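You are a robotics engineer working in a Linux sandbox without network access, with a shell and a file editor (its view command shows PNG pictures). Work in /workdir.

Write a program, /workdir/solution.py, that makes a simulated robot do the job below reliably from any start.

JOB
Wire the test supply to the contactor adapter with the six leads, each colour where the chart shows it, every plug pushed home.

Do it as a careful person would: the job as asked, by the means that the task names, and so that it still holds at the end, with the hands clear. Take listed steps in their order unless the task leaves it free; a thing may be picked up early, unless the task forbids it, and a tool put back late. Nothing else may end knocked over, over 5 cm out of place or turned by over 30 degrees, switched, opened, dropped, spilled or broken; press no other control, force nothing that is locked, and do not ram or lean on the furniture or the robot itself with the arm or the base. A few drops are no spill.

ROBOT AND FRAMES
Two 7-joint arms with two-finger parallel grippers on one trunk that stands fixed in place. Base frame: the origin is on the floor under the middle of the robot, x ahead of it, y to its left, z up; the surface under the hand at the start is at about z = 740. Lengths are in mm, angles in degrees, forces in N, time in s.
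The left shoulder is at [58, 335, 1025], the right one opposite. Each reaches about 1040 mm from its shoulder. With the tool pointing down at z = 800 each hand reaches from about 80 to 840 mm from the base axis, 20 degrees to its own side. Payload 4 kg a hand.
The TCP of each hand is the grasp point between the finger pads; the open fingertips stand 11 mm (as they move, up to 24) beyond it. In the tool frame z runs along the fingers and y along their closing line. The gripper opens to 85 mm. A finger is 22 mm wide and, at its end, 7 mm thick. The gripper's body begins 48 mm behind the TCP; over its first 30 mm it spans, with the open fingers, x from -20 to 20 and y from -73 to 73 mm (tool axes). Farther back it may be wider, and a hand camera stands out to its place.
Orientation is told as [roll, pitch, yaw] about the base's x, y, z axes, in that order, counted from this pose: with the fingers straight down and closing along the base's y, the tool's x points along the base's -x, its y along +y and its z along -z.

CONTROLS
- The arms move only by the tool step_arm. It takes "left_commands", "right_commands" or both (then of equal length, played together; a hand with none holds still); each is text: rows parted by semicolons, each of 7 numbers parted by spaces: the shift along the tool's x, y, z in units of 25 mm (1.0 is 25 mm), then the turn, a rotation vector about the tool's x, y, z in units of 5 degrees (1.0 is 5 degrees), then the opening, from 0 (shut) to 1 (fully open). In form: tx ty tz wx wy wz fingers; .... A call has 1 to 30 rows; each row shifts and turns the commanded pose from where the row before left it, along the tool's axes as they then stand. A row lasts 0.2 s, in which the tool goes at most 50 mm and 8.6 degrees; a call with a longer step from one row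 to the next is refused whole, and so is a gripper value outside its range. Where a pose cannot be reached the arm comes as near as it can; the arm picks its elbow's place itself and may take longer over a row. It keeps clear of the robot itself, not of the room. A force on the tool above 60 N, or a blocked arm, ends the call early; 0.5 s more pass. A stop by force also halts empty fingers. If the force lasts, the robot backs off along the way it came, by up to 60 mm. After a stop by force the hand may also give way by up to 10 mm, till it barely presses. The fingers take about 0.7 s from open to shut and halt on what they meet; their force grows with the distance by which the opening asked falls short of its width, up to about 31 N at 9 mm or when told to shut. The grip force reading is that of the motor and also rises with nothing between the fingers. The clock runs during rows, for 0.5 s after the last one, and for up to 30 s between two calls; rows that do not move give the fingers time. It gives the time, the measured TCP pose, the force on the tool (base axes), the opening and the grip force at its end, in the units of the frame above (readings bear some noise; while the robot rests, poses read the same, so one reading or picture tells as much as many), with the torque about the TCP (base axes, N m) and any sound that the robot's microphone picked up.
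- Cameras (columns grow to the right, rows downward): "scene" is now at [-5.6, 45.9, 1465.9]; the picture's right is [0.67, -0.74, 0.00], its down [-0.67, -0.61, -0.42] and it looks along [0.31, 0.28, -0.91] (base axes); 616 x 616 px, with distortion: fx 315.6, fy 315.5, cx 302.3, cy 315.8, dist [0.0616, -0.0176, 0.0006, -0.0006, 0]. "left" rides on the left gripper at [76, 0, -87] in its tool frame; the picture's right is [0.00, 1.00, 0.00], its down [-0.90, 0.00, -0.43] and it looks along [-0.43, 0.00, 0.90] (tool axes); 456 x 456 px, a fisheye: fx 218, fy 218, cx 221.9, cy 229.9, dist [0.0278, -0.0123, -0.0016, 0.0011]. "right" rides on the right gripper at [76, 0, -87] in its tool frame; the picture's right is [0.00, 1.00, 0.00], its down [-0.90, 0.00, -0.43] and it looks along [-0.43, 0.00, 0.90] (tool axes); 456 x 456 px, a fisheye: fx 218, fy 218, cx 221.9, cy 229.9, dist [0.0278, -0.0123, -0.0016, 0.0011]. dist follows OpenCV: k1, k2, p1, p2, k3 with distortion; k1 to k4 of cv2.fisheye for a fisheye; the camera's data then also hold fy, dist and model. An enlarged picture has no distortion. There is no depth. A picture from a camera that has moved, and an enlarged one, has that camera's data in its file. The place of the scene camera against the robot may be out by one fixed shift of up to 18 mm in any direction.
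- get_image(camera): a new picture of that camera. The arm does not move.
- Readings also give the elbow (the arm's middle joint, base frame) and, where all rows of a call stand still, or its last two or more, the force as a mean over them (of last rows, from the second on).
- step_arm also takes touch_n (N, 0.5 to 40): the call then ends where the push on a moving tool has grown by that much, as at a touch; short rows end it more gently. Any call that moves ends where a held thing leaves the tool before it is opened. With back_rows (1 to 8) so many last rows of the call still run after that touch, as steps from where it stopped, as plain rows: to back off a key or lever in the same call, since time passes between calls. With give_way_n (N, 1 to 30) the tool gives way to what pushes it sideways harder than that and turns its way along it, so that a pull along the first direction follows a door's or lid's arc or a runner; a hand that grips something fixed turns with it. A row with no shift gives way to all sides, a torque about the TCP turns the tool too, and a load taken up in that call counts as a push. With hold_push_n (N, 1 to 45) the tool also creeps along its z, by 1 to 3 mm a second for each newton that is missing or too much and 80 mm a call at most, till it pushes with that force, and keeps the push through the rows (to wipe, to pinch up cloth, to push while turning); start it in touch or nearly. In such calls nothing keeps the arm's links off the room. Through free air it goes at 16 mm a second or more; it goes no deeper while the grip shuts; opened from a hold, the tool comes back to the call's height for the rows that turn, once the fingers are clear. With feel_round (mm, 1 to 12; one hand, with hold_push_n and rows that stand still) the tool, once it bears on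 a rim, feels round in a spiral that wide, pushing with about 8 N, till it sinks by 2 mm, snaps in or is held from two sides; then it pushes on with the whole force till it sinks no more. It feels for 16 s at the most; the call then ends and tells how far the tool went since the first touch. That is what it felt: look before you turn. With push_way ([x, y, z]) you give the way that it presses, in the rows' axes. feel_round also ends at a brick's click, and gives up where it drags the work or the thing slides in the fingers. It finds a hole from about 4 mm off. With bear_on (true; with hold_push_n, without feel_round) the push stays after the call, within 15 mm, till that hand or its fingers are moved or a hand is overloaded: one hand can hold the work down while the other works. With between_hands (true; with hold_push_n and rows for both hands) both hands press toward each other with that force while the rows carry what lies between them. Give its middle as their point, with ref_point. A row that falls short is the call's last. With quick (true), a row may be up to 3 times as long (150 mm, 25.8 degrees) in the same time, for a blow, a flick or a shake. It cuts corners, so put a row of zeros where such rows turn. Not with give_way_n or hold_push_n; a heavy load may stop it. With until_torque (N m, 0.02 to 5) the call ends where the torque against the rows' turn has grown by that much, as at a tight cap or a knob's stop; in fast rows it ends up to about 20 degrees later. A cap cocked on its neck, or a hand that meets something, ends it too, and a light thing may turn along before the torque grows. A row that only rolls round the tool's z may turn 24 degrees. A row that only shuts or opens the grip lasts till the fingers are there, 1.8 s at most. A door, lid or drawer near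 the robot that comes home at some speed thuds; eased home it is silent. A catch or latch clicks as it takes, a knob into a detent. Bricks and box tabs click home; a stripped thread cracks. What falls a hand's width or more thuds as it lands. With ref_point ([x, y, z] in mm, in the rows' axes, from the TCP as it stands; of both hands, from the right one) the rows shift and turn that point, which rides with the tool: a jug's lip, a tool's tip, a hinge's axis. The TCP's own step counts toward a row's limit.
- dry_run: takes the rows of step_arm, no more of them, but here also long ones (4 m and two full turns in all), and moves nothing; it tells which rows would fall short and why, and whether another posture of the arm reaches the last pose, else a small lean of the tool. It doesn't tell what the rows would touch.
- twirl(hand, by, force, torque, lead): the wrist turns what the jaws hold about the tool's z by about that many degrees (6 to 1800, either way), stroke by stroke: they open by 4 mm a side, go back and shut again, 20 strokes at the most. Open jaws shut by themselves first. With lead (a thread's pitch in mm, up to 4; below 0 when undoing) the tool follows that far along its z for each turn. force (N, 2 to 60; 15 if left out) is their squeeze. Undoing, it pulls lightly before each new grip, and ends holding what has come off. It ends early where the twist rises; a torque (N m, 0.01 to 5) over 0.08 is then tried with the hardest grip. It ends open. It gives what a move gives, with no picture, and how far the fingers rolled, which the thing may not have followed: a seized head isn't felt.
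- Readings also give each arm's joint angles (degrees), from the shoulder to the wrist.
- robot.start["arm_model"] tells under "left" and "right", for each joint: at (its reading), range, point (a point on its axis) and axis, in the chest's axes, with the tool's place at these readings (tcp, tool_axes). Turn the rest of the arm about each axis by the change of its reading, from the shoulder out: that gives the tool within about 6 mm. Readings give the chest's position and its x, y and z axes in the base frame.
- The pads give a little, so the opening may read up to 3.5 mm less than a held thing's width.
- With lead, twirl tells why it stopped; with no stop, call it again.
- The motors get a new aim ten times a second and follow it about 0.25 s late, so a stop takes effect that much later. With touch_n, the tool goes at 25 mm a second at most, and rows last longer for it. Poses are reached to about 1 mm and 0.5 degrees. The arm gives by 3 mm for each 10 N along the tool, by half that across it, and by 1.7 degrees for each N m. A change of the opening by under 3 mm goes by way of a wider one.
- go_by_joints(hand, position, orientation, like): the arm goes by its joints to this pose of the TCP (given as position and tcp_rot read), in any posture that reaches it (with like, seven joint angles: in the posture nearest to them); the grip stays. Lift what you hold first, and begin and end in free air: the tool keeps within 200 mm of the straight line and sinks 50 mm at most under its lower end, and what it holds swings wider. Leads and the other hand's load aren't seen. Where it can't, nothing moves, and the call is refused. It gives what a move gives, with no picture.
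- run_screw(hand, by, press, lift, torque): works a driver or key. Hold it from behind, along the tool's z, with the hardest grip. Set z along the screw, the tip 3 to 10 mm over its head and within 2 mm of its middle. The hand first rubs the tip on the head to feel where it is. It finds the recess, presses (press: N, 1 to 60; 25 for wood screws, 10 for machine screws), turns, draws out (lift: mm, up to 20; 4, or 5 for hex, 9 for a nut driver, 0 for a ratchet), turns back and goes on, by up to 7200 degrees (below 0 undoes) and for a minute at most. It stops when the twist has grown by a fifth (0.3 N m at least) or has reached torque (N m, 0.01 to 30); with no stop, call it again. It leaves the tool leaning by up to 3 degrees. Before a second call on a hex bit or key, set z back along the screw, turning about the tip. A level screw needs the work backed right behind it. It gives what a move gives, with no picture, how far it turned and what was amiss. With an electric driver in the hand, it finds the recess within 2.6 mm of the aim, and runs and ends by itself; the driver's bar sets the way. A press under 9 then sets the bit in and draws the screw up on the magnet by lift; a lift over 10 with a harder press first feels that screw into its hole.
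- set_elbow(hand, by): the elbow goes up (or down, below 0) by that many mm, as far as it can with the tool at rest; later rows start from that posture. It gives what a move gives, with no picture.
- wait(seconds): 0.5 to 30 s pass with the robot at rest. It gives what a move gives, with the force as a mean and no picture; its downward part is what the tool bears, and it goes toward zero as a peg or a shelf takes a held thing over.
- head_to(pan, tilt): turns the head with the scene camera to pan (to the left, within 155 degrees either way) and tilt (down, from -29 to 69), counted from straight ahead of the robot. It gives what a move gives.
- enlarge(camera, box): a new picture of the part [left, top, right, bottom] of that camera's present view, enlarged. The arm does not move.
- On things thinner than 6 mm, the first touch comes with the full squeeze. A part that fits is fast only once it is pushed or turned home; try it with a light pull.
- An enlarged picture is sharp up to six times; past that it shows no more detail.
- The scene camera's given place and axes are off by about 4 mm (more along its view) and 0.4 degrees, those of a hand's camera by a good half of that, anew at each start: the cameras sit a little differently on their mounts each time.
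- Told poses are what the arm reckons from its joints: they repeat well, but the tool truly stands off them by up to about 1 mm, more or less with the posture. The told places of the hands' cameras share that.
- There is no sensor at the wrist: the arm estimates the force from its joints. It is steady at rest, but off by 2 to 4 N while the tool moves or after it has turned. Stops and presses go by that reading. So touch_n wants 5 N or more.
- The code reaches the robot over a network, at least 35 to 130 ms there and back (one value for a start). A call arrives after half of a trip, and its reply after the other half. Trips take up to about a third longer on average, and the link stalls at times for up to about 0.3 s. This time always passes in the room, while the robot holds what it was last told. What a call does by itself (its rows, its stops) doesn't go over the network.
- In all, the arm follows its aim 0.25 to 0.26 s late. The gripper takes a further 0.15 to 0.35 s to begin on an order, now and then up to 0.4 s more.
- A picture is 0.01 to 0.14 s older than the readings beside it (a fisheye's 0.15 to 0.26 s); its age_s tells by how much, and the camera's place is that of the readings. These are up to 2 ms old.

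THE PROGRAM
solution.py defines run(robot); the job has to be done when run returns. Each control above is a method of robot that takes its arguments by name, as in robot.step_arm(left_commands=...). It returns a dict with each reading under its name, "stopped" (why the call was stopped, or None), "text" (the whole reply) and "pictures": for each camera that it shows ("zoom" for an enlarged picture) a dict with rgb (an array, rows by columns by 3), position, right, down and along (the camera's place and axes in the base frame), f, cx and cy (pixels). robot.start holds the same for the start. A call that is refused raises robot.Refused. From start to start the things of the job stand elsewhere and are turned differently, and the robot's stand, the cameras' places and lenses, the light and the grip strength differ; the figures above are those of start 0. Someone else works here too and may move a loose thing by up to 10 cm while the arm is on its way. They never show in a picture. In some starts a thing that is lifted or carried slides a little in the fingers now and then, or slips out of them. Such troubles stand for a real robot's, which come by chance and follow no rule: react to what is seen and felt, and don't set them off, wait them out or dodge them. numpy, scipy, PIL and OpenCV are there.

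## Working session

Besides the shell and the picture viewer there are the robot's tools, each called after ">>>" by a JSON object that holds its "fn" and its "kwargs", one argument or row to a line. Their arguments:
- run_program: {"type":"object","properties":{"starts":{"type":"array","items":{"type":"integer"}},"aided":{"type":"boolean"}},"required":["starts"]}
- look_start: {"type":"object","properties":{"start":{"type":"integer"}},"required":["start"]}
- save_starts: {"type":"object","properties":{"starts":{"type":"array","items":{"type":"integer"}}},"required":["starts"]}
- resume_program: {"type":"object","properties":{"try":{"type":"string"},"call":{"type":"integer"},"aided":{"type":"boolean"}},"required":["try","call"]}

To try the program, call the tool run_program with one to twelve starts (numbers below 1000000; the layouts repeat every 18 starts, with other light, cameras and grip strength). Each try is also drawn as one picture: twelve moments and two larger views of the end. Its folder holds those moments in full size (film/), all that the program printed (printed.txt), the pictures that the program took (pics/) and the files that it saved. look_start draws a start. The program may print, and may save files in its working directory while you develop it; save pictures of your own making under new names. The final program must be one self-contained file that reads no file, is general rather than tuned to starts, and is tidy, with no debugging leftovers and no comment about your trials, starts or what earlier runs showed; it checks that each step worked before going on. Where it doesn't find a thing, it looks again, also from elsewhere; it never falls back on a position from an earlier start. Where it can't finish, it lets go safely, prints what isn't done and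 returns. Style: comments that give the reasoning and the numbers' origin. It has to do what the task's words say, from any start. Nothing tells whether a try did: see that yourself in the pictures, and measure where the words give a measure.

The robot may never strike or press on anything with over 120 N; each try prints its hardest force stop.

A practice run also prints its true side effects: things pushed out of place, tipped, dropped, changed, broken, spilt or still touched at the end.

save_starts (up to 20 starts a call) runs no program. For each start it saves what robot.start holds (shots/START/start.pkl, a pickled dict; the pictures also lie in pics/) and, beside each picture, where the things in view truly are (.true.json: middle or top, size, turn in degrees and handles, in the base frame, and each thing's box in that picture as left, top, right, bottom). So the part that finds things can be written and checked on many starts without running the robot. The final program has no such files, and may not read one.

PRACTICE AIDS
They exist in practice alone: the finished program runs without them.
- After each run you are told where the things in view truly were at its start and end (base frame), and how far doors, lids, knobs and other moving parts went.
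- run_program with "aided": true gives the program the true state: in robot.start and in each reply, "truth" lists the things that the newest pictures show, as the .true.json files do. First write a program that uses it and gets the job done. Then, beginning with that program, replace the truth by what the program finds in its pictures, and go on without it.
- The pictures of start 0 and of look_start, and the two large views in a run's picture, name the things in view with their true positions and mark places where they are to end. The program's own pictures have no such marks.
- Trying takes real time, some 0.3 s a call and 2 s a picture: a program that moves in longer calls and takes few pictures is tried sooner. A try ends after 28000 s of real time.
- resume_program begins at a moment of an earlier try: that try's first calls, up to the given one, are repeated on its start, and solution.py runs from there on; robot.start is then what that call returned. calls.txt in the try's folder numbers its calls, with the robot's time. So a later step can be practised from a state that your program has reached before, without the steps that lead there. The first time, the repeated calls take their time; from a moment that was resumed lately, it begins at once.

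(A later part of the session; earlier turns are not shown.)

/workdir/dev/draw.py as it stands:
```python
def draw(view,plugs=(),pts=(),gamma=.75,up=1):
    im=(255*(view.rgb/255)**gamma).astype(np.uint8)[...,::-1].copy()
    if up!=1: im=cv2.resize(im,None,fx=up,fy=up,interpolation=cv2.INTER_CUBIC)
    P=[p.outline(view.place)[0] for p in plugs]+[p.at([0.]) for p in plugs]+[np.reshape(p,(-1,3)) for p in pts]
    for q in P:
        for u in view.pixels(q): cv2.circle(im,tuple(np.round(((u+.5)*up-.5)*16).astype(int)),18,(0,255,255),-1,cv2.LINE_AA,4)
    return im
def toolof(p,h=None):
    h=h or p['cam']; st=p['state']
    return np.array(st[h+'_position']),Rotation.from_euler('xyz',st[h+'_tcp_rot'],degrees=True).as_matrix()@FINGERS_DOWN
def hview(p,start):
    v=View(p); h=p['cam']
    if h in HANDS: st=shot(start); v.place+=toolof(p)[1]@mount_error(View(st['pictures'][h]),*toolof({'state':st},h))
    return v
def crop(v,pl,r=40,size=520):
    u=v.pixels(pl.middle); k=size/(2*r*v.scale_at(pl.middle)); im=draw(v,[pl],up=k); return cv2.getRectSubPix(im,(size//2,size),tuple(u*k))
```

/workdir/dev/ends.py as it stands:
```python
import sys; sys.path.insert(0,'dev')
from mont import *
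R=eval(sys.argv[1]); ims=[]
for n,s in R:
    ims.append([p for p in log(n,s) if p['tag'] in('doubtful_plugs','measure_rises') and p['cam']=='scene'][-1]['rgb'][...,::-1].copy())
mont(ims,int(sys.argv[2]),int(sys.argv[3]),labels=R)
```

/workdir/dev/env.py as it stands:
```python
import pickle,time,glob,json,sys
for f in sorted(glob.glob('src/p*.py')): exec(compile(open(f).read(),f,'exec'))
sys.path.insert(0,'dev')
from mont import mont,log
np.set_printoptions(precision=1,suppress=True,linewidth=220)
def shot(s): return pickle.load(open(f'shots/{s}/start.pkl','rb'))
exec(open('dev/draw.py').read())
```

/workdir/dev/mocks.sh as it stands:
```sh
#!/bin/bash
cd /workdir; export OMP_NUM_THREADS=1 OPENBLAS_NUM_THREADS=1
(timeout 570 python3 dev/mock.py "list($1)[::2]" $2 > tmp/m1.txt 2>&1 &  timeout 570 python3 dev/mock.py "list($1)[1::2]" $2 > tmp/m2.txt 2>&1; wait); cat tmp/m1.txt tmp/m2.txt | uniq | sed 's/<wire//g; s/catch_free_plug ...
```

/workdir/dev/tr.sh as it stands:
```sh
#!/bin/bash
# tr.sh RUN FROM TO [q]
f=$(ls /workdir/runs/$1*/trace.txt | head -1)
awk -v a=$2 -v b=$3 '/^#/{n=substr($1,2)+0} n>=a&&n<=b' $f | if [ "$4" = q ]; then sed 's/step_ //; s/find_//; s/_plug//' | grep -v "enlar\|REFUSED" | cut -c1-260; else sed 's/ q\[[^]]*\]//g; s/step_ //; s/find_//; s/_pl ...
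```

```bash
cd /workdir && dev/tr.sh 042_start885839 1 9 q; dev/tr.sh 042_start885839 19 40 q; dev/tr.sh 042_start885839 55 59 q; cat dev/mock.py dev/mq.sh; cat dev/spy.py
```

```text
#1 [7|5.8] reach<rest | r [415.0,-394.7,1105.7] [0,-108] F[-1.5,0.1,1.4] w85.1 q[-46,10,-42,87,6,85,75]
#2 [13|9.9] reach<rest | r [343.5,-547.9,1184.3] [0,143] F[-1.2,-1.6,0.9] w85.1 q[-53,8,-19,74,3,100,-2]
#3 [19|16.9] reach<rest | l [419.4,332.6,1183.5] [0,180] F[-0.2,0.5,0.1] w85.1 q[-4,7,-3,74,0,99,1]
===== black
#6 [37|23.8] reach<rest | r [321.7,-611.1,1184.1] [0,134] F[-0.2,1.8,1.9] w85.1 q[-61,11,-18,69,4,100,-3]
      follow_panel 1 [0. 0. 0.] 0
      follow_panel -1 [0. 0. 0.] 0
      lyings black 
      lyings black [ 399.6 -270.8  746.5] hd 134 cl [0.   0.05]; [ 367.7 -302.1  746.5] hd 134 cl [0.   0.03]
#19 [103|55.9] draw_free<pick_up | r [374.2,-299.4,1043.5] [0,134] F[1.1,0.6,0.9] w12.5 q[-26,4,-34,104,2,73,-54]
#20 [118|63.1] go_by by_joints<reach | r [250.9,-211.2,1042.8] [-30,-27] F[3.0,-3.5,0.4] w12.8 q[-45,19,-132,125,40,85,53]
#21 [127|67.2] draw<pick_up | r [251.3,-211.4,1132.5] [-30,-27] F[-0.3,1.0,-0.3] w12.8 q[-45,22,-139,110,40,103,58]
#22 [138|71.4] pick_up<next_step | r [492.1,-48.3,1159.7] [-30,-27] F[-0.7,-0.4,-2.3] w12.8 q[-96,-31,-111,67,-7,80,130]
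#23 [143|72.8] set_fingers<catch_free | l [419.4,332.4,1183.5] [0,180] F[-1.7,0.1,-2.3] w55.2 q[-4,7,-3,74,0,99,1]
#24 [153|77.4] reach<travel | l [542.1,7.0,883.5] [-40,-77] F[-4.0,0.0,-1.0] w55.2 q[11,38,-8,102,-60,34,-70]
#25 [158|78.6] catch_free<next_step | l [553.7,-41.3,864.2] [-40,-77] F[-3.1,-0.9,-2.7] w55.2 q[16,42,-8,98,-61,31,-73]
      hanging black [558.5 -89.3 836.5] ax [0.02 0.03 1.  ] merit 0.76 vs expected [-4.9 -4.7  2.5]
#27 [163|80.3] close_in<catch | l [556.5,-80.1,856.2] [-40,-77] F[-3.0,-1.0,-1.3] w55.2 q[21,44,-8,94,-61,29,-76]
      hanging black [557.4 -88.3 836.4] ax [0.03 0.03 1.  ] merit 0.75 vs expected [-1.3  0.7 -0.1]
#29 [168|82.1] set_fingers<grip | l [556.4,-80.0,856.4] [-40,-77] F[-3.0,-0.9,-1.2] w12.5 q[21,44,-8,94,-61,29,-76]
      held black [558.  -87.4 836.5] ax [-0.01  0.03  1.  ] merit 0.66 vs expected [-0.3  1.4 -0.2]
#31 [178|84.7] go_by by_joints<swing_elbow | r [492.3,-47.5,1159.5] [-30,-27] F[-0.8,0.6,-2.7] w12.5 q[-106,-25,-135,68,9,79,118]
#32 [185|86.2] go_by by_joints<swing_elbow | r [492.4,-48.9,1159.9] [-30,-27] F[-0.9,1.0,-1.4] w12.5 q[-115,-22,-152,68,17,80,112]
#33 [200|90.6] carry<take_anew | l [578.5,5.5,894.8] [-36,-77] F[-0.7,0.0,-0.9] w12.5 q[17,39,0,93,-51,41,-82] | r [507.4,-88.5,1114.2] [-30,-27] F[0.1,0.3,0.4] w12.5 q[-115,-20,-146,79,16,69,115]
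#34 [206|92.1] go_by by_joints<swing_elbow | r [507.6,-88.3,1114.2] [-30,-27] F[0.4,0.0,0.7] w12.5 q[-118,-20,-151,80,18,70,113]
#35 [229|97.4] carry<take_anew | l [599.1,21.8,1005.7] [-22,-77] F[1.7,0.9,-0.6] w12.5 q[28,35,14,69,-30,67,-111] | r [459.9,-103.2,1006.3] [-22,-27] F[-1.2,-0.3,0.2] w12.5 q[-116,-19,-148,98,11,56,113]
#36 [238|99.0] go_by by_joints<swing_elbow | r [459.8,-103.4,1005.3] [-22,-27] F[-1.0,-0.4,-0.5] w12.5 q[-124,-18,-158,98,16,56,109]
#37 [245|100.9] reach<carry | l [551.7,-38.0,1142.7] [-18,-77] F[1.1,-0.3,0.3] w12.5 q[37,34,17,45,-24,90,-130]
>>> Setback: the right arm has no free way to its goal.
#38 [277|108.5] carry<take_anew | l [598.5,22.0,1005.9] [-22,-77] F[0.8,1.3,-0.9] w12.5 q[28,35,14,69,-30,67,-111] | r [459.9,-103.3,1006.4] [-22,-27] F[0.4,0.2,0.1] w12.5 q[-124,-18,-158,98,15,56,109]
#39 [286|110.7] reach<carry | l [552.5,-37.4,1141.8] [-18,-77] F[0.5,0.6,0.4] w12.5 q[37,34,16,45,-23,90,-130]
>>> Setback: the right arm has no free way to its goal.
#40 [290|112.0] set_fingers<let_go | r [459.9,-103.3,1006.5] [-22,-27] F[0.7,0.1,0.3] w22.4 q[-123,-18,-158,98,15,56,109]
#55 [384|155.4] pick_up<next_step | l [699.4,105.2,767.5] [-15,24] F[0.0,0.4,-0.2] w23.7 q[15,61,-22,65,40,52,108]
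#56 [385|156.5] set_fingers<grip | l [699.4,105.2,767.3] [-15,24] F[0.1,0.9,-0.1] w12.5 q[15,61,-22,65,40,52,108]
#57 [389|158.1] nudge<draw_free | l [698.8,105.0,897.7] [-15,24] F[-0.7,1.0,0.8] w12.5 q[14,52,-26,58,35,66,115]
>>> Setback: the left arm has no free way to its goal.
>>> Setback: the left arm has no free way to its goal.
>>> Setback: the left arm has no free way to its goal.
#58 [432|167.5] reach<put_down | l [594.9,87.3,953.0] [0,153] F[-0.3,0.8,-1.5] w12.8 q[22,42,-6,62,4,76,0]
#59 [446|172.5] reach<put_down | l [599.3,21.1,1005.9] [-22,-78] F[-2.8,0.5,0.2] w12.8 q[28,36,13,69,-29,67,-111]
"""kinematic mock: runs Job with stubbed vision on the saved layouts"""
exec(open('dev/env.py').read())
import os
def layout(s):
    f=f'tmp/layout{s}.pkl'
    if not os.path.exists(f):
        st=shot(s); T={}
        for cam in('scene','left','right'):
            t=json.load(open(f'shots/{s}/pics/000_{cam}.true.json')); t=t if isinstance(t,list) else t.get('things',t)
            for x in t: T[(x['name'],tuple(x.get('centre',[0])))]=x
        PM={0:((540,433),(546,272)),3:((531,381),(541,222)),14:((525,69),(531,-84)),16:((558,66),(558,-87)),11:((624,69),(639,-81)),13:((638,74),(639,-79)),1:((753,63),(640,-46)),2:((753,-66),(645,-185)),4:((750,-75),(640,-186)),5:((711,-102),(602,-223)),7:((717,-108),(615,-228)),8:((756,-81),(645,-192)),9:((708,-39),(588,-140)),10:((729,-48),(615,-144)),12:((722,-183),(612,-292)),17:((762,-142),(641,-248))}
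        if s not in PM:
            c=spot_panels(View(st['pictures']['scene'])); a=c[0]; b=min(c[1:],key=lambda p:abs(np.linalg.norm(p.middle-a.middle)-155)+3*abs(a.local(p.middle)[0]))
            PM[s]=sorted([a.middle[:2],b.middle[:2]],key=lambda m:-m[1]); print(s,PM[s])
        u=0 if s in(0,3,11,13,14,16) else -45
        pan=[([*m,785.],u) for m in PM[s]]
        plugs={c:[(np.array(x['centre'])-2*level(x['yaw']+90.),-level(x['yaw']+90.)) for x in T.values() if x['name']==c+' plug'] for c in COLOURS}
        for c in COLOURS:
            if len(plugs[c])<2:
                m=np.array([x['centre'] for x in T.values() if x['name']==c+' lead'][0]); m[2]=746.5
                plugs[c]=[(m+105*level(float(u))+k*level(u+90.),-level(float(u))) for k in(22,-22)]
        pickle.dump((pan,plugs),open(f,'wb'))
    return pickle.load(open(f,'rb'))
class Mock:
    class Refused(Exception): pass
    def __init__(s,n):
        s.start=shot(n); s.r=dict(s.start); chest=np.array(s.start['chest position'])
        s.arms={h:Arm(s.start['arm_model'][h],chest) for h in HANDS}; s.q={h:np.radians([s.start[h+'_joint angles']]) for h in HANDS}
        s.cmd={h:toolof({'state':s.start},h) for h in HANDS}; s.t=0; s.w={h:85. for h in HANDS}; s.worst={}; s.job=None; s.nj=0; s.pics=0; s.ev=[]; s.hook=None
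        for h in HANDS: s.q[h]=s.arms[h].follow(s.q[h],s.p5(*s.cmd[h]),8)[0]
    def p5(s,tcp,ax):
        hd=heading_of(ax[:,1])-90; return pose(tcp+ax@GRIP,hd,np.degrees(np.arctan2(ax[:,2]@level(hd),-ax[2,2])))
    def tag(s):
        f=sys._getframe(1); t=[]
        while f:
            if isinstance(f.f_locals.get('self'),Job): t.append(f.f_code.co_name+(':'+f.f_locals['colour'] if f.f_code.co_name=='wire' else ''))
            f=f.f_back
        return '<'.join(t)
    def audit(s,hands):
        B={h:s.arms[h].balls(s.q[h])[0] for h in HANDS}; vals={'arms':gap_between(*B.values())}; tag=s.tag()
        for h in hands:
            vals['-strain']=min(vals.get('-strain',0),-s.arms[h].strain(s.q[h])[0]); vals['mast']=min(vals.get('mast',999),gap_between(B[h],s.arms[h].mast))
            if s.job and s.job.bench and not tag.startswith(('press','plug_in','pull_out','find_hole','leave_plug','grip_seated','put_down')) and s.cmd[h][0][2]>780: vals['room']=min(vals.get('room',999),s.job.bench.gap(B[h][6:],s.job.filled))
        if s.job and len(s.job.body.holds)==2: vals['-span']=-np.linalg.norm(s.p5(*s.cmd['left'])[:3]-s.p5(*s.cmd['right'])[:3])
        for k,v in vals.items():
            if v<s.worst.get(k,(1e9,))[0]: s.worst[k]=(round(float(v),1),tag)
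    def reply(s,text='',stopped=None):
        r=dict(s.r,text=text,stopped=stopped,time=s.t)
        for h in HANDS:
            r[h+'_position']=s.cmd[h][0].tolist(); r[h+'_tcp_rot']=Rotation.from_matrix(s.cmd[h][1]@FINGERS_DOWN).as_euler('xyz',degrees=True).tolist()
            r[h+'_joint angles']=np.degrees(s.q[h][0]).tolist(); r[h+'_gripper_width']=s.w[h]
        return r
    def step_arm(s,**kw):
        rows={h:np.array([[float(v) for v in r.split()] for r in kw[h+'_commands'].split(';')]) for h in HANDS if h+'_commands' in kw}; text=''
        n=len(next(iter(rows.values()))); assert n<=30
        for i in range(n):
            for h,R in rows.items():
                assert np.linalg.norm(R[i,:3])*25<=50 and np.linalg.norm(R[i,3:6])*5<=8.6
                p,a=s.cmd[h]; s.cmd[h]=(p+a@R[i,:3]*25,a@Rotation.from_rotvec(R[i,3:6]*5,degrees=True).as_matrix())
                s.w[h]=R[i,6]*85 if R[i,6]>0 else (13. if s.w[h]>1 else 0.)
                mid=s.p5(p,a); mid=mid+change_between(mid,s.p5(*s.cmd[h]))/2
                s.q[h],_=s.arms[h].follow(s.q[h],mid,2); s.q[h],short=s.arms[h].follow(s.q[h],s.p5(*s.cmd[h]),4)
                if short[0]>3: s.ev.append('SHORT '+s.tag())
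            if any(np.abs(R[i,:6]).max()>0 for R in rows.values()): s.audit(rows)
            s.t+=.2
            if s.hook and s.hook(s): s.t+=.6; return s.reply('','stopped: slip')
        s.t+=.6
        if s.tag().startswith('press') and any(s.p5(*s.cmd[h])[2]<785+27 and np.abs(rows[h][:,:3]).sum()>.1 for h in rows): text='heard: snap'
        return s.reply(text)
    def go_by_joints(s,hand,position,orientation,like):
        q1=np.radians([like]); q0=s.q[hand]; s.nj+=1; s.t+=.7+np.degrees(np.abs(q1-q0).max())/20
        if s.job.body.holds.get(hand): s.ev.append(f'joints-holding {np.degrees(np.abs(q1-q0).max()):.0f} '+s.tag())
        for q in np.linspace(q0,q1,15):
            s.q[hand]=q; t,a=s.arms[hand].forward(q)[:2]; s.cmd[hand]=(t[0],a[0]); s.audit([hand])
        s.cmd[hand]=(np.array(position),Rotation.from_euler('xyz',orientation,degrees=True).as_matrix()@FINGERS_DOWN)
        return s.reply()
    def wait(s,seconds): s.t+=seconds; return s.reply()
    def head_to(s,**k): return s.reply()
    def get_image(s,camera): s.pics+=1; return {'text':'','pictures':{camera:s.start['pictures'][camera]}}
    def enlarge(s,camera,box): s.pics+=1; return {'text':'','pictures':{'zoom':s.start['pictures'][camera]}}
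_reach=Body.reach
def reach_dbg(self,hand,goal,then=(),*a,**k):
    try: return _reach(self,hand,goal,then,*a,**k)
    except NoWay:
        arm=self.arms[hand]; q=arm.postures(goal); own=[float(arm.easiest(p)[0]) for p in [goal,*then]]
        tr=arm.track(q,path_through([goal,*then]))[1][-1].min() if len(q) else None
        self.robot.ev.append(f"NOWAY {self.robot.tag()} {hand} from {self.aim[hand]} to {goal} q{np.degrees(self.joints(hand))[0].round()} static {np.array(own)} tracked {tr} straight {self.cost_of([{hand:goal}]):.1f} strain {arm.track(self.joints(hand),path_through([self.aim[hand],goal]))[1][-1]}"); raise
Body.reach=reach_dbg
_prep=Body.prepare
def prep_dbg(self,*moves):
    try: return _prep(self,*moves)
    except NoWay:
        self.robot.ev.append(f"NOPREP {self.robot.tag()} {self.cost_of(moves):.0f} "+' '.join(f"{h} {self.aim[h]}>{moves[-1][h]} q{np.degrees(self.joints(h))[0].round()} {self.arms[h].track(self.joints(h),path_through([self.aim[h]]+[m[h] for m in moves]))[1][-1]}" for h in moves[0])); raise
Body.prepare=prep_dbg
def play(n,hook=None,jitter=0):
    pan,plugs=layout(n); G=globals(); rng=np.random.default_rng(jitter); d=np.r_[rng.uniform(-15,15,2),0]*(jitter>0)
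    pan=[(np.array(m)+d,u) for m,u in pan]
    G['spot_panels']=lambda v:[Panel(*pan[0])]; G['find_panels']=lambda v,n:[Panel(*p) for p in pan]
    G['read_chart']=lambda v,b:{'left':['brown','black','grey','blue','green','red'],'right':['brown','grey','black','green','blue','red']}
    def lying(v,c,near,reach,height=740):
        P=[Plug(p[0]+d,p[1]) for p in plugs[c] if np.abs(p[0]-near)[:2].max()<reach]
        for p in P: p.clutter=rng.uniform(0,.1,2)*(jitter>0)
        return P
    G['find_lying_plugs']=lying; G['find_hanging_plug']=lambda v,c,e,r:(Plug(e,UP),.7); G['find_held_plug']=lambda v,c,e:(e,.6); G['plug_rise']=lambda *a:0.; G['fit_panel']=lambda v,p,r:(p,6); G['follow_panel']=lambda a,b,p,s:p; G['mount_error']=lambda *a:np.zeros(3)
    m=Mock(n); m.hook=hook; j=Job(m); m.job=j; t0=time.time(); order=(); fail=0
    try:
        j.survey(); order=j.approaches.order(j.wiring)
        j.wire_all()
        if len(j.filled)<12: raise Trouble('unfinished')
    except Trouble as e: print('  FAIL',e); fail=1
    print(n,f'{time.time()-t0:.0f}s cpu, sim {m.t:.0f}, joints {m.nj}, pics {m.pics}',' '.join(c[:4] for c in order),j.bench.local(j.station)[:2],[(round(t.catching[3]-j.bench.heading),round(t.holding[FLAT][3]-j.bench.heading)) for t in j.stances.values()],list(j.approaches.rolls.values()))
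    W={k:v for k,v in m.worst.items() if v[0]<{'arms':25,'-strain':-5,'mast':30,'room':8,'-span':-312}[k]}; W and print('    ',W)
    if m.ev: E=list(dict.fromkeys(m.ev));  [print('    ',e) for e in [e for e in E if e[0]!='j' and (fail or not e.startswith('NOWAY travel<catch'))][:2]]
    return j,m
if __name__=='__main__':
    for n in eval(sys.argv[1]): layout(n)
    for n in eval(sys.argv[1]): play(n,jitter=int(sys.argv[2]) if len(sys.argv)>2 else 0); sys.stdout.flush()
#!/bin/bash
cd /workdir; dev/mocks.sh "$1" $2 | sed 's/ [0-9]*s cpu, sim.*//; s/room: (3.[0-9], take_freest[^)]*)//; s/-span: (-3[12][^)]*)//; s/<leave_plug<plug_in<connect<next_step//g' | grep -v "^ *{[, ]*}$" | tr '\n' '~' | sed 's/~\([0-9]\)/ \1/g; s/~/\n/g'
import pickle,time,sys
class Spy:
    """development only: logs calls and pictures"""
    def __init__(s,robot,verbose=True):
        s.r=robot; s.start=robot.start; s.Refused=robot.Refused; s.log=[]; s.t0=time.time(); s.last=robot.start; s.truth=robot.start.get('truth'); s.f=open('trace.txt','w'); s.n=0; s.verbose=verbose
    def __getattr__(s,name):
        def call(**kw):
            fr=sys._getframe(1); tags=[]
            while fr and len(tags)<2:
                if fr.f_code.co_name not in('play','glide','zoom','snap','<genexpr>','<listcomp>','call'): tags.append(fr.f_code.co_name)
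                fr=fr.f_back
            s.n+=1
            try: r=getattr(s.r,name)(**kw)
            except s.Refused as e:
                s.n-=1; s.say(f'   REFUSED {name} {tags} { {k:np.round(v).tolist() if isinstance(v,list) else str(v)[:50] for k,v in kw.items()} } {e}',False); raise
            s.truth=r.get('truth',s.truth)
            line=f"#{s.n} [{time.time()-s.t0:.0f}|{r.get('time',s.last['time'])}] {name[:5]} {'<'.join(tags)}"
            if 'left_position' in r:
                s.last=r
                for h in('left','right'):
                    if h+'_commands' in kw or kw.get('hand')==h:
                        line+=f" | {h[0]} {r[h+'_position']} {np.round(r[h+'_tcp_rot'][1:]).astype(int).tolist()} F{r[h+'_force']} w{r[h+'_gripper_width']} q{np.round(r[h+'_joint angles']).astype(int).tolist()}".replace(', ',',')
                known=('time','left_','right_','chest','head','left joints allow','right joints allow')
                line+=''.join(' !! '+l[:160] for l in r['text'].split('\n') if not l.startswith(known))
            for c,p in r.get('pictures',{}).items():
                p=dict(p); p.update(tag=tags[0],cam=kw.get('camera'),truth=r.get('truth'),state={k:v for k,v in s.last.items() if k not in('pictures','text','truth','arm_model')}); line+=f' pic{len(s.log)}'
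                p['png']=cv2.imencode('.png',p.pop('rgb'))[1]; s.log.append(p)
            s.say(line,s.verbose); return r
        return call
    def say(s,line,show=True):
        print(line,file=s.f,flush=True)
        if show: print(line)
    def plugs(s,name): return [t for t in s.truth or [] if t['name']==name+' plug']
    def tr(s,name): s.say('     '+str([(t['centre'],t.get('tilt')) for t in s.plugs(name)]),s.verbose)
    def save(s): pickle.dump(s.log,open('log.pkl','wb'))
```

```bash
cd /workdir && dev/tr.sh 042_start45014 16 26 q; dev/tr.sh 042_start304594 16 26 q;  dev/tr.sh 042_start312123 236 256 q
```

```text
#16 [66|36.8] pick_up<next_step | r [397.6,-294.0,766.9] [0,-166] F[0.5,-0.5,-0.8] w23.2 q[27,36,29,128,-41,26,49]
#17 [69|38.4] set_fingers<grip | r [397.7,-294.0,767.1] [0,-166] F[0.8,-0.6,-0.5] w12.4 q[27,36,29,128,-41,26,49]
#18 [71|40.1] nudge<draw_free | r [397.9,-294.5,896.8] [0,-166] F[1.2,-0.9,-1.7] w12.4 q[44,20,49,120,-20,48,31]
#19 [96|53.7] draw<draw_free | r [397.0,-294.8,1224.1] [0,-166] F[-1.7,1.0,-1.7] w12.4 q[52,6,54,70,-5,107,14]
#20 [101|56.4] draw_free<pick_up | r [397.5,-294.6,1044.0] [0,-166] F[-1.0,-0.1,-0.5] w12.4 q[51,6,50,103,-4,74,14]
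>>> Setback: the right arm has no free way to its goal.
#21 [106|58.9] go_by by_joints<swing_elbow | r [397.0,-294.0,1043.8] [0,-166] F[-1.7,0.2,-0.7] w12.4 q[46,5,44,103,-4,73,13]
#22 [126|67.4] go_by by_joints<reach | r [345.2,-39.2,1210.6] [-30,25] F[1.0,4.5,2.1] w12.4 q[-44,13,-116,88,33,77,133]
#23 [130|68.2] draw<raise_lead | r [345.2,-39.2,1210.5] [-30,25] F[0.0,0.0,0.0] w12.4 q[-44,13,-116,88,33,77,133]
#24 [137|71.1] raise_lead<catch_free | r [345.4,-39.0,1160.6] [-30,25] F[-0.7,-0.1,0.2] w12.4 q[-45,14,-117,98,36,69,128]
#25 [140|72.5] set_fingers<catch_free | l [383.2,435.5,1184.0] [0,-163] F[-0.2,3.3,2.6] w55.3 q[-9,4,10,77,-1,99,2]
#26 [146|74.9] go_by by_joints<reach | l [374.0,405.3,1069.8] [-25,159] F[-1.3,3.6,2.4] w55.3 q[0,15,-9,93,24,94,12]
#16 [54|34.9] pick_up<next_step | r [383.2,-256.8,766.1] [0,165] F[0.5,0.8,1.8] w23.0 q[34,36,30,129,-44,25,17]
#17 [56|36.1] set_fingers<grip | r [383.2,-256.8,766.2] [0,165] F[0.4,0.9,1.5] w12.5 q[34,36,30,129,-44,25,17]
#18 [59|37.6] nudge<draw_free | r [382.9,-256.9,897.0] [0,165] F[0.2,-0.1,-0.4] w12.5 q[51,19,48,122,-19,47,-5]
#19 [93|51.2] draw<draw_free | r [383.0,-257.4,1224.5] [0,165] F[0.7,0.3,-1.1] w12.5 q[58,4,51,71,-3,107,-23]
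#20 [102|53.8] draw_free<pick_up | r [383.7,-257.2,1043.6] [0,165] F[-0.4,0.6,-1.0] w12.5 q[62,5,55,104,-4,73,-22]
>>> Setback: the right arm has no free way to its goal.
#21 [108|56.8] go_by by_joints<swing_elbow | r [383.5,-256.0,1043.9] [0,165] F[-0.7,1.3,0.1] w12.5 q[34,4,24,103,-2,73,-25]
#22 [112|58.3] go_by by_joints<swing_elbow | r [383.5,-256.2,1043.7] [0,165] F[-0.2,0.8,0.3] w12.5 q[26,4,15,103,-1,73,-26]
#23 [127|62.7] reach<raise_lead | r [376.3,-139.3,1127.4] [-15,-88] F[0.6,1.3,-1.2] w12.9 q[36,14,-6,77,13,98,51]
#24 [143|66.9] reach<raise_lead | r [363.3,-34.3,1210.3] [-30,20] F[-0.2,0.8,-0.8] w12.9 q[37,-3,-18,87,17,71,142]
#25 [145|67.6] draw<raise_lead | r [363.2,-33.3,1210.0] [-30,20] F[0.0,0.4,-0.5] w12.9 q[37,-3,-18,87,17,72,142]
#26 [154|70.4] raise_lead<catch_free | r [363.2,-33.4,1160.5] [-30,20] F[-1.6,-1.2,-2.0] w12.5 q[37,-3,-18,96,18,63,139]
#236 [1504|558.0] set_fingers<catch_free | r [418.9,-329.7,1184.7] [0,-179] F[3.3,-0.2,-1.1] w55.2 q[-25,8,-30,74,4,99,-3]
#237 [1511|562.5] reach<travel | r [382.1,-67.2,1035.8] [0,-70] F[2.0,-0.3,0.2] w55.2 q[0,25,-58,89,22,78,49]
#238 [1520|567.0] reach<travel | r [337.8,189.5,883.3] [-40,39] F[-1.5,-1.1,-1.0] w55.2 q[40,46,-52,110,100,53,68]
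#239 [1522|568.2] catch_free<next_step | r [377.1,220.0,863.5] [-40,38] F[-0.5,-1.4,1.3] w55.2 q[39,50,-49,102,101,51,73]
      hanging brown [415.3 250.5 833.3] ax [-0.02 -0.05  1.  ] merit 0.82 vs expected [ 2.7  2.7 -0.7]
#241 [1528|570.0] close_in<catch | r [408.1,244.1,853.6] [-40,39] F[-0.5,-0.3,2.5] w55.2 q[39,54,-48,96,101,50,78]
      hanging brown [414.5 250.3 833.3] ax [-0.02 -0.06  1.  ] merit 0.78 vs expected [-0.6  0.2  0. ]
#243 [1533|571.9] set_fingers<grip | r [407.9,244.1,853.8] [-40,39] F[0.3,0.8,1.2] w13.2 q[39,54,-48,96,101,50,78]
      held brown [414.9 249.7 832.9] ax [-0.05 -0.05  1.  ] merit 0.65 vs expected [-0.1 -0.1 -1.2]
#245 [1541|574.4] go_by by_joints<swing_elbow | l [387.2,323.4,1160.4] [-30,-72] F[-0.8,-1.0,0.1] w12.3 q[-151,-2,-119,92,-31,94,-76]
#246 [1556|578.9] carry<take_anew | l [401.0,313.5,1114.1] [-30,-72] F[0.4,1.1,-0.2] w12.3 q[-150,-6,-117,98,-34,88,-71] | r [361.6,168.2,894.5] [-37,39] F[-0.6,-1.0,-0.7] w13.2 q[33,44,-54,109,93,49,78]
#247 [1579|585.0] carry<take_anew | l [395.3,372.8,1006.2] [-22,-72] F[-0.9,0.7,0.4] w12.3 q[-157,-17,-113,109,-36,78,-52] | r [363.0,141.4,1006.2] [-22,38] F[-0.5,-0.9,-2.6] w12.9 q[22,40,-70,89,58,68,116]
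#248 [1582|586.4] go_by by_joints<swing_elbow | l [395.4,372.7,1006.4] [-22,-72] F[-0.9,1.0,0.7] w12.3 q[-157,-17,-113,109,-36,78,-52]
>>> Setback: the left arm has no free way to its goal.
#249 [1586|587.7] go_by by_joints<swing_elbow | l [395.4,372.7,1006.3] [-22,-72] F[-0.9,1.1,0.8] w12.3 q[-157,-17,-113,109,-36,78,-52]
#250 [1588|588.7] carry<take_anew | l [395.4,372.7,1006.3] [-22,-72] F[0.1,0.0,0.0] w12.3 q[-157,-17,-113,109,-36,78,-52] | r [362.3,141.8,1006.1] [-22,38] F[-0.1,-0.3,-0.1] w12.9 q[23,40,-70,89,58,68,116]
#251 [1591|590.0] go_by by_joints<swing_elbow | l [395.4,372.7,1006.3] [-22,-72] F[0.2,0.0,0.1] w12.3 q[-157,-17,-113,109,-36,78,-52]
>>> Setback: the left arm has no free way to its goal.
#252 [1596|591.5] set_fingers<let_go | l [395.4,372.7,1006.4] [-22,-72] F[0.4,-0.1,0.1] w22.7 q[-157,-17,-113,109,-36,78,-52] !! heard: thud
#253 [1610|596.6] go_by by_joints<reach | l [290.4,699.8,1184.0] [0,-122] F[-1.3,-0.1,0.7] w22.4 q[-71,19,-20,59,7,103,-5]
#254 [1612|597.5] reach<put_down | r [362.4,141.6,1006.0] [-22,38] F[-1.0,-0.8,0.2] w12.9 q[22,40,-70,89,58,68,116]
#255 [1640|607.2] take_freest<put_down | r [361.4,66.2,797.5] [-22,38] F[2.4,0.8,0.0] w12.9 q[22,50,-53,117,90,44,84]
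#256 [1643|608.4] set_fingers<let_go | r [361.5,66.3,797.7] [-22,38] F[3.0,1.8,0.7] w39.5 q[22,50,-53,117,90,44,84]
```

```bash
cd /workdir && nproc; cat dev/mocks.sh dev/env.py; dev/tr.sh 042_start885839 455 515
```

```text
2
#!/bin/bash
cd /workdir; export OMP_NUM_THREADS=1 OPENBLAS_NUM_THREADS=1
(timeout 570 python3 dev/mock.py "list($1)[::2]" $2 > tmp/m1.txt 2>&1 &  timeout 570 python3 dev/mock.py "list($1)[1::2]" $2 > tmp/m2.txt 2>&1; wait); cat tmp/m1.txt tmp/m2.txt | uniq | sed 's/<wire//g; s/catch_free_plug/cfp/g; s/move_both/mb/g' | tr -d "'" | cut -c1-360
import pickle,time,glob,json,sys
for f in sorted(glob.glob('src/p*.py')): exec(compile(open(f).read(),f,'exec'))
sys.path.insert(0,'dev')
from mont import mont,log
np.set_printoptions(precision=1,suppress=True,linewidth=220)
def shot(s): return pickle.load(open(f'shots/{s}/start.pkl','rb'))
exec(open('dev/draw.py').read())
      hanging black [535.6 -71.  847.1] ax [-0.19 -0.24  0.95] merit 0.64 vs expected [-6.6 -4.4 -0.1]
#456 [1031.3] close_in<catch | l [536.3,-61.3,866.7] [-40,-77] F[-2.6,2.5,-2.6] w48.3
      hanging black [537.6 -69.4 847. ] ax [-0.19 -0.24  0.95] merit 0.70 vs expected [-0.4  0.5  0.1]
#458 [1033.1] set_fingers<grip | l [536.3,-61.3,866.7] [-40,-77] F[-2.7,2.2,-2.3] w12.8
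      held black [538.  -69.3 847.2] ax [ 0.05 -0.21  0.98] merit 0.66 vs expected [-0.3  0.8  0.2]
#460 [1034.6] set_fingers<let_go | l [536.3,-61.3,866.8] [-40,-77] F[-2.8,2.0,-2.2] w48.8
      hanging black [536.5 -70.7 846.9] ax [-0.18 -0.24  0.95] merit 0.62 vs expected [-26.9  13.9  12.9]
#462 [1036.2] close_in<catch | l [533.3,-66.3,868.2] [-27,-77] F[-1.6,2.8,0.2] w48.8
      hanging black [542.5 -90.8 848.6] ax [-0.21 -0.19  0.96] merit 0.69 vs expected [  7.6 -17.9   2.1]
#464 [1037.8] close_in<catch | l [536.3,-76.4,868.8] [-28,-77] F[-0.5,1.9,-0.8] w48.8
      hanging black [545.5 -94.1 848.1] ax [-0.15 -0.24  0.96] merit 0.64 vs expected [  7.7 -11.4   0.7]
#466 [1039.3] close_in<catch | l [538.6,-80.5,868.8] [-28,-77] F[-1.6,2.2,-1.9] w48.8
      hanging black [548.3 -99.  848.5] ax [-0.14 -0.24  0.96] merit 0.62 vs expected [  8.4 -11.9   1. ]
#468 [1040.9] close_in<catch | l [542.1,-90.7,869.5] [-28,-77] F[-1.7,2.1,-1.8] w48.8
      hanging black [ 546.8 -103.4  849.8] ax [-0.05 -0.28  0.96] merit 0.68 vs expected [ 2.9 -6.8  1.7]
#470 [1042.7] close_in<catch | l [544.3,-94.7,869.3] [-28,-77] F[-2.5,1.7,-1.6] w48.8
      hanging black [ 552.8 -112.6  851.9] ax [-0.09 -0.24  0.97] merit 0.66 vs expected [  7.  -11.4   3.5]
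#472 [1045.3] close_in<catch | l [547.0,-101.2,871.2] [-28,-77] F[-1.3,2.8,-0.7] w48.8
      hanging black [ 552.3 -122.1  852.8] ax [-0.07 -0.22  0.97] merit 0.69 vs expected [  3.9 -14.8   3.1]
#474 [1049.8] close_in<catch | l [548.9,-108.1,873.0] [-28,-77] F[-2.5,2.7,0.1] w48.8
      hanging black [ 556.6 -127.6  855.3] ax [-0.06 -0.24  0.97] merit 0.66 vs expected [  6.6 -12.7   4.2]
#476 [1052.5] close_in<catch | l [551.9,-116.4,874.2] [-28,-77] F[-2.0,0.3,-0.7] w48.8
      hanging black [ 559.2 -135.8  858. ] ax [-0.04 -0.24  0.97] merit 0.65 vs expected [  6. -13.   5.]
#478 [1053.6] close_in<catch | l [551.8,-116.4,874.3] [-28,-77] F[-2.2,0.2,-0.7] w48.8 !! left hand out of reach, approached as far as the arm can: row 2 (row 2: the arm 
>>> Setback: an arm fell short of its goal.
#479 [1054.6] set_fingers<catch_free | l [551.8,-116.4,874.3] [-28,-77] F[-2.3,0.1,-0.6] w55.7
#480 [1056.3] reach<travel | l [543.2,7.2,884.2] [-40,-77] F[-1.7,2.9,-2.3] w55.7
#481 [1057.6] catch_free<next_step | l [553.1,-41.7,863.7] [-40,-77] F[-1.5,-0.1,-1.8] w55.7
      hanging black [538.8 -86.3 848.4] ax [-0.2  -0.06  0.98] merit 0.61 vs expected [-24.6  -1.7  14.4]
#483 [1059.2] close_in<catch | l [535.2,-77.5,868.1] [-40,-77] F[-2.4,-0.3,1.0] w55.7
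      hanging black [537.3 -76.7 847.4] ax [-0.19 -0.22  0.96] merit 0.69 vs expected [ 0.3 10.1 -0.8]
#485 [1060.7] close_in<catch | l [535.0,-74.1,867.4] [-40,-77] F[-0.9,0.7,1.7] w55.7
      hanging black [537.8 -66.2 847.5] ax [-0.17 -0.27  0.95] merit 0.67 vs expected [ 1.5 16.5 -0.1]
#487 [1062.3] close_in<catch | l [534.1,-69.3,867.2] [-40,-77] F[-2.5,-0.6,1.2] w55.7
      hanging black [537.3 -67.7 847.7] ax [-0.19 -0.25  0.95] merit 0.70 vs expected [ 1.  10.4  0.3]
#489 [1063.8] close_in<catch | l [533.8,-63.6,867.0] [-40,-77] F[-2.9,-1.7,1.5] w55.7
      hanging black [537.4 -69.6 847.4] ax [-0.19 -0.24  0.95] merit 0.69 vs expected [1.6 2.8 0.3]
#491 [1065.5] set_fingers<grip | l [533.6,-63.7,866.9] [-40,-77] F[-2.6,-0.8,0.8] w12.8
      held black [534.9 -69.4 846.4] ax [ 0.05 -0.18  0.98] merit 0.64 vs expected [-0.6  3.1 -0.7]
#493 [1067.0] set_fingers<let_go | l [533.6,-63.7,866.9] [-40,-77] F[-2.4,-0.8,0.8] w48.3
      hanging black [541.8 -68.9 847.9] ax [-0.2  -0.24  0.95] merit 0.67 vs expected [-21.6  15.7  13.9]
#495 [1068.7] close_in<catch | l [538.4,-64.3,868.8] [-29,-77] F[0.0,0.7,0.8] w48.3
      hanging black [545.  -83.6 847.6] ax [-0.19 -0.19  0.96] merit 0.65 vs expected [  5.  -12.5   0.2]
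#497 [1070.2] close_in<catch | l [540.5,-71.1,868.8] [-29,-77] F[-2.9,1.8,0.4] w48.3
      hanging black [547.5 -87.9 848.2] ax [-0.17 -0.23  0.96] merit 0.64 vs expected [ 5.9 -9.6  0.9]
#499 [1071.8] close_in<catch | l [541.1,-75.6,868.2] [-29,-77] F[-1.1,1.4,-0.3] w48.3
      hanging black [548.6 -92.7 848.7] ax [-0.16 -0.23  0.96] merit 0.65 vs expected [  5.5 -10.6   1.2]
#501 [1073.4] close_in<catch | l [544.5,-83.6,869.0] [-29,-77] F[-1.5,0.1,-0.8] w48.3
      hanging black [ 551.1 -102.1  850. ] ax [-0.15 -0.22  0.96] merit 0.60 vs expected [  5.7 -12.1   2.2]
#503 [1074.9] close_in<catch | l [545.4,-89.2,870.0] [-30,-77] F[-1.4,1.1,-1.6] w48.3
      hanging black [ 556.4 -103.8  851. ] ax [-0.14 -0.25  0.96] merit 0.65 vs expected [ 8.8 -7.5  2.3]
#505 [1076.4] close_in<catch | l [549.0,-95.3,870.8] [-29,-77] F[-2.1,1.1,-0.6] w48.3
      hanging black [ 560.1 -111.8  852.3] ax [-0.13 -0.23  0.96] merit 0.68 vs expected [  9.4 -10.2   2.8]
#507 [1078.0] close_in<catch | l [552.8,-101.6,871.1] [-29,-77] F[-1.8,2.0,0.5] w48.3
      hanging black [ 562.6 -119.8  853.8] ax [-0.12 -0.22  0.97] merit 0.69 vs expected [  8.  -11.8   3.1]
#509 [1079.5] close_in<catch | l [557.5,-107.2,874.3] [-29,-77] F[-2.5,1.9,0.1] w48.3
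      hanging black [ 565.5 -122.9  856.2] ax [-0.05 -0.24  0.97] merit 0.69 vs expected [ 7.  -9.   4.2]
#511 [1081.1] close_in<catch | l [559.6,-113.5,874.5] [-29,-77] F[-1.3,1.7,0.5] w48.3
#512 [1082.4] set_fingers<grip | l [560.3,-113.8,875.1] [-30,-77] F[-2.3,1.8,0.2] w13.6
      held black [ 562.9 -125.2  857.1] ax [ 0.07 -0.26  0.96] merit 0.59 vs expected [ 1.  -4.7  3.2]
#514 [1088.0] carry<carry_over | l [577.7,4.9,893.8] [-36,-77] F[-0.8,-0.4,-1.1] w13.6 | r [535.8,-103.4,1096.4] [-18,-27] F[-1.8,-0.5,0.4] w12.0
#515 [1093.5] carry<carry_over | l [599.4,20.8,1005.7] [-22,-77] F[2.5,-0.4,1.0] w13.6 | r [459.8,-103.3,1006.1] [-22,-27] F[2.8,-1.3,1.9] w12.0
```

```bash
cd /workdir && dev/tr.sh 042_start885839 516 580; python3 dev/ends.py "[(42,s) for s in (745598,312123,885839,433735,825290,883612,779969,636060,45014,560085,304594,776375)]" 4 460
```

```text
#516 [1101.2] carry<carry_over | l [692.1,-93.3,961.5] [-22,-48] F[0.1,2.2,-0.5] w13.6 | r [550.0,-249.7,962.7] [-15,-54] F[-0.3,2.4,-2.0] w12.0
#517 [1102.8] connect<next_step | r [572.7,-268.7,869.5] [-40,-55] F[-1.4,4.7,-2.4] w12.0
      held black [ 567.  -261.8  858.7] ax [-0.01 -0.03  1.  ] merit 0.26 vs expected [-11.1  14.4   8.9]
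      fit_panel [ 592.6 -228.6  783.4] hd -46.5 rings 0.0 moved [0. 0. 0.]
#519 [1104.3] line_up<hole | r [573.4,-267.1,838.9] [-40,-55] F[-1.9,4.7,-0.4] w12.0
      held black [ 566.8 -258.2  817.1] ax [ 0.07 -0.04  1.  ] merit 0.30 vs expected [-11.7  16.3  -2.1]
      fit_panel [ 592.5 -229.2  783.5] hd -46.6 rings 0.7 moved [-0.1 -0.6  0. ]
#521 [1105.4] line_up<hole | r [574.4,-268.8,838.2] [-40,-55] F[-1.8,4.3,-1.6] w12.0
#522 [1106.6] nudge<press | r [576.0,-270.4,834.3] [-40,-55] F[-0.4,2.7,9.5] w12.0
#523 [1107.3] nudge<press | r [574.7,-269.5,834.6] [-40,-55] F[-0.2,3.2,-0.3] w12.0
#524 [1119.6] hole<plug_in | r [576.6,-272.7,825.6] [-40,-56] F[0.0,3.4,-1.2] w12.5 !! the right tool went since the first touch: [1.4, -3.0, -8.7] !! stopped in row 3 (r
#525 [1120.9] nudge<press | r [578.4,-271.1,816.9] [-40,-56] F[3.2,5.4,12.1] w12.0
#526 [1121.7] nudge<press | r [578.6,-270.8,817.3] [-40,-56] F[4.9,4.7,1.2] w12.0
#527 [1123.7] set_fingers<let_go | r [579.0,-269.9,818.4] [-40,-56] F[2.1,3.5,-1.5] w22.4
#528 [1125.2] set_fingers<grip | r [578.3,-271.2,817.9] [-40,-56] F[-0.3,1.6,-1.2] w13.6
#529 [1126.0] nudge<grip_in_socket | r [578.4,-271.5,817.9] [-40,-56] F[4.7,5.9,1.7] w13.6
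#530 [1127.1] nudge<press | r [578.2,-270.2,814.0] [-40,-56] F[3.9,7.0,12.8] w13.1
#531 [1127.9] nudge<press | r [578.6,-269.7,814.4] [-40,-56] F[7.3,8.2,0.2] w13.1
#532 [1129.5] set_fingers<let_go | r [579.1,-269.8,815.3] [-40,-56] F[1.9,3.0,-0.4] w22.4
#533 [1131.5] set_fingers<grip | r [578.1,-269.8,814.9] [-40,-56] F[0.0,1.4,-1.0] w12.5
#534 [1132.3] nudge<grip_in_socket | r [578.0,-269.5,814.8] [-40,-56] F[8.8,7.3,1.9] w12.5
#535 [1133.4] nudge<press | r [578.4,-268.7,811.0] [-39,-56] F[6.2,8.7,16.9] w12.5
#536 [1134.2] nudge<press | r [578.6,-268.5,811.4] [-40,-56] F[9.5,8.8,3.0] w12.5
#537 [1135.8] set_fingers<let_go | r [579.3,-268.1,811.6] [-39,-56] F[1.6,3.9,-1.7] w22.4
#538 [1136.9] set_fingers<grip | r [578.2,-268.3,811.6] [-40,-56] F[0.0,3.2,0.6] w12.8
#539 [1137.7] nudge<grip_in_socket | r [578.2,-268.6,811.6] [-40,-56] F[12.0,10.6,2.2] w12.8
#540 [1138.8] nudge<press | r [577.6,-268.1,809.8] [-39,-56] F[7.0,10.1,25.8] w12.8
#541 [1139.6] nudge<press | r [577.9,-268.0,810.2] [-40,-56] F[10.8,10.9,6.1] w12.8
#542 [1141.1] nudge<plug_in | r [572.6,-275.0,845.6] [-40,-56] F[-0.6,2.8,-2.7] w12.8
>>> Setback: the black plug did not snap home in the adapter.
#543 [1152.1] carry<take_anew | l [599.8,20.2,1005.2] [-22,-77] F[0.4,0.5,-0.1] w13.6 | r [459.6,-103.6,1005.0] [-22,-27] F[-1.2,-1.5,0.2] w12.5
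#544 [1160.0] carry<take_anew | l [552.6,-38.7,1140.5] [-18,-77] F[-0.2,-0.1,-1.2] w13.6 | r [555.5,-80.7,852.3] [-40,-27] F[1.6,-0.8,0.9] w12.5
#545 [1161.3] set_fingers<let_go | r [555.5,-80.8,852.7] [-40,-27] F[1.5,0.8,-0.2] w48.0
      hanging black [ 581.1 -135.8  847.6] ax [-0.11 -0.18  0.98] merit 0.31 vs expected [ 17.7 -51.2  13.6]
      hanging black [ 580.5 -136.3  849.1] ax [-0.09 -0.18  0.98] merit 0.46 vs expected [ 17.1 -51.7  15.1]
#548 [1164.0] close_in<catch | r [571.2,-134.3,868.7] [-40,-27] F[1.9,1.5,-1.5] w48.0
      hanging black [ 558.3 -128.5  859. ] ax [-0.13 -0.19  0.97] merit 0.19 vs expected [-21.4   9.5  10. ]
      hanging black [ 553.5 -115.6  851.5] ax [-0.16 -0.32  0.93] merit 0.44 vs expected [-26.3  22.4   2.5]
#551 [1166.7] close_in<catch | r [558.0,-123.2,869.3] [-40,-27] F[0.6,-0.5,-1.0] w48.0
      hanging black [ 573.4 -165.1  856.2] ax [-0.11 -0.28  0.95] merit 0.26 vs expected [  7.5 -36.9   6.2]
      hanging black [547.9 -94.9 840. ] ax [-0.27 -0.3   0.92] merit 0.41 vs expected [-18.   33.3 -10. ]
#554 [1170.0] close_in<catch | r [551.4,-114.2,865.9] [-40,-27] F[1.2,-1.1,-0.9] w48.0
      hanging black [535.7 -88.2 842.3] ax [-0.21 -0.29  0.94] merit 0.28 vs expected [-23.4  29.8  -4.1]
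      hanging black [541.6 -90.1 839.3] ax [-0.27 -0.31  0.91] merit 0.48 vs expected [-17.5  27.9  -7. ]
#557 [1172.7] close_in<catch | r [537.2,-98.8,862.4] [-40,-27] F[1.2,-0.6,-2.2] w48.0
      hanging black [550.3 -94.1 835.4] ax [-0.13 -0.27  0.95] merit 0.19 vs expected [ 4.8  8.9 -7.4]
      hanging black [615.  -94.  851.5] ax [0.06 0.18 0.98] merit 0.38 vs expected [69.4  8.9  8.6]
#560 [1176.9] close_in<catch | r [522.8,-64.6,863.9] [-40,-27] F[2.1,0.0,0.5] w85.1
      hanging black [543.8 -87.1 823.3] ax [-0.09 -0.18  0.98] merit 0.16 vs expected [-19.6  -2.5 -10.7]
      hanging black [555.9 -26.6 863. ] ax [0.12 0.28 0.95] merit 0.32 vs expected [-7.5 58.  29. ]
#563 [1180.7] close_in<catch | r [479.1,-42.5,884.0] [-40,-28] F[3.2,-0.3,-0.6] w85.1
      hanging black [517.5 -73.1 835.8] ax [-0.06 -0.25  0.97] merit 0.16 vs expected [-45.9  11.5   1.8]
      hanging black [ 643.3 -182.2  913.6] ax [0.13 0.28 0.95] merit 0.23 vs expected [ 79.9 -97.6  79.6]
>>> Setback: the free black plug does not hang at the station.
#566 [1183.7] set_fingers<catch_free | r [479.1,-42.5,884.0] [-40,-27] F[3.0,-0.1,-0.5] w55.2
#567 [1184.7] reach<travel | r [479.1,-42.5,884.0] [-40,-27] F[3.2,-0.2,-0.3] w55.2
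#568 [1185.9] catch_free<next_step | r [523.2,-64.6,864.1] [-40,-27] F[2.8,0.4,0.0] w55.2
      hanging black [621.4 -60.7 845.4] ax [0.1  0.14 0.99] merit 0.27 vs expected [58.  23.9 11.4]
      hanging black [616.8 -59.1 846.4] ax [0.09 0.13 0.99] merit 0.35 vs expected [53.4 25.5 12.4]
#571 [1189.9] close_in<catch | r [479.2,-41.8,884.2] [-40,-28] F[2.4,-0.1,0.2] w85.1
      hanging black [518.2 -73.5 835.6] ax [-0.08 -0.24  0.97] merit 0.15 vs expected [-45.2  11.1   1.6]
      hanging black [ 564.5 -197.3  843.4] ax [0.11 0.19 0.98] merit 0.21 vs expected [   1.1 -112.7    9.4]
>>> Setback: the free black plug does not hang at the station.
#574 [1192.6] set_fingers<catch_free | r [479.3,-41.9,884.2] [-40,-28] F[1.9,-0.2,0.0] w55.2
#575 [1193.7] reach<travel | r [479.3,-41.8,884.3] [-40,-28] F[1.9,-0.2,0.0] w55.2
#576 [1194.8] catch_free<next_step | r [522.5,-64.5,864.0] [-40,-27] F[1.0,1.6,0.1] w55.2
      hanging black [594.2 -52.9 854. ] ax [0.04 0.16 0.99] merit 0.25 vs expected [30.8 31.7 20. ]
      hanging black [593.3 -52.5 854.6] ax [0.09 0.15 0.98] merit 0.33 vs expected [29.9 32.1 20.6]
#579 [1198.7] close_in<catch | r [479.1,-42.3,884.8] [-40,-28] F[2.5,0.3,-1.2] w85.1
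      hanging black [526.7 -78.5 831.7] ax [-0.06 -0.24  0.97] merit 0.16 vs expected [-36.7   6.1  -2.3]
```

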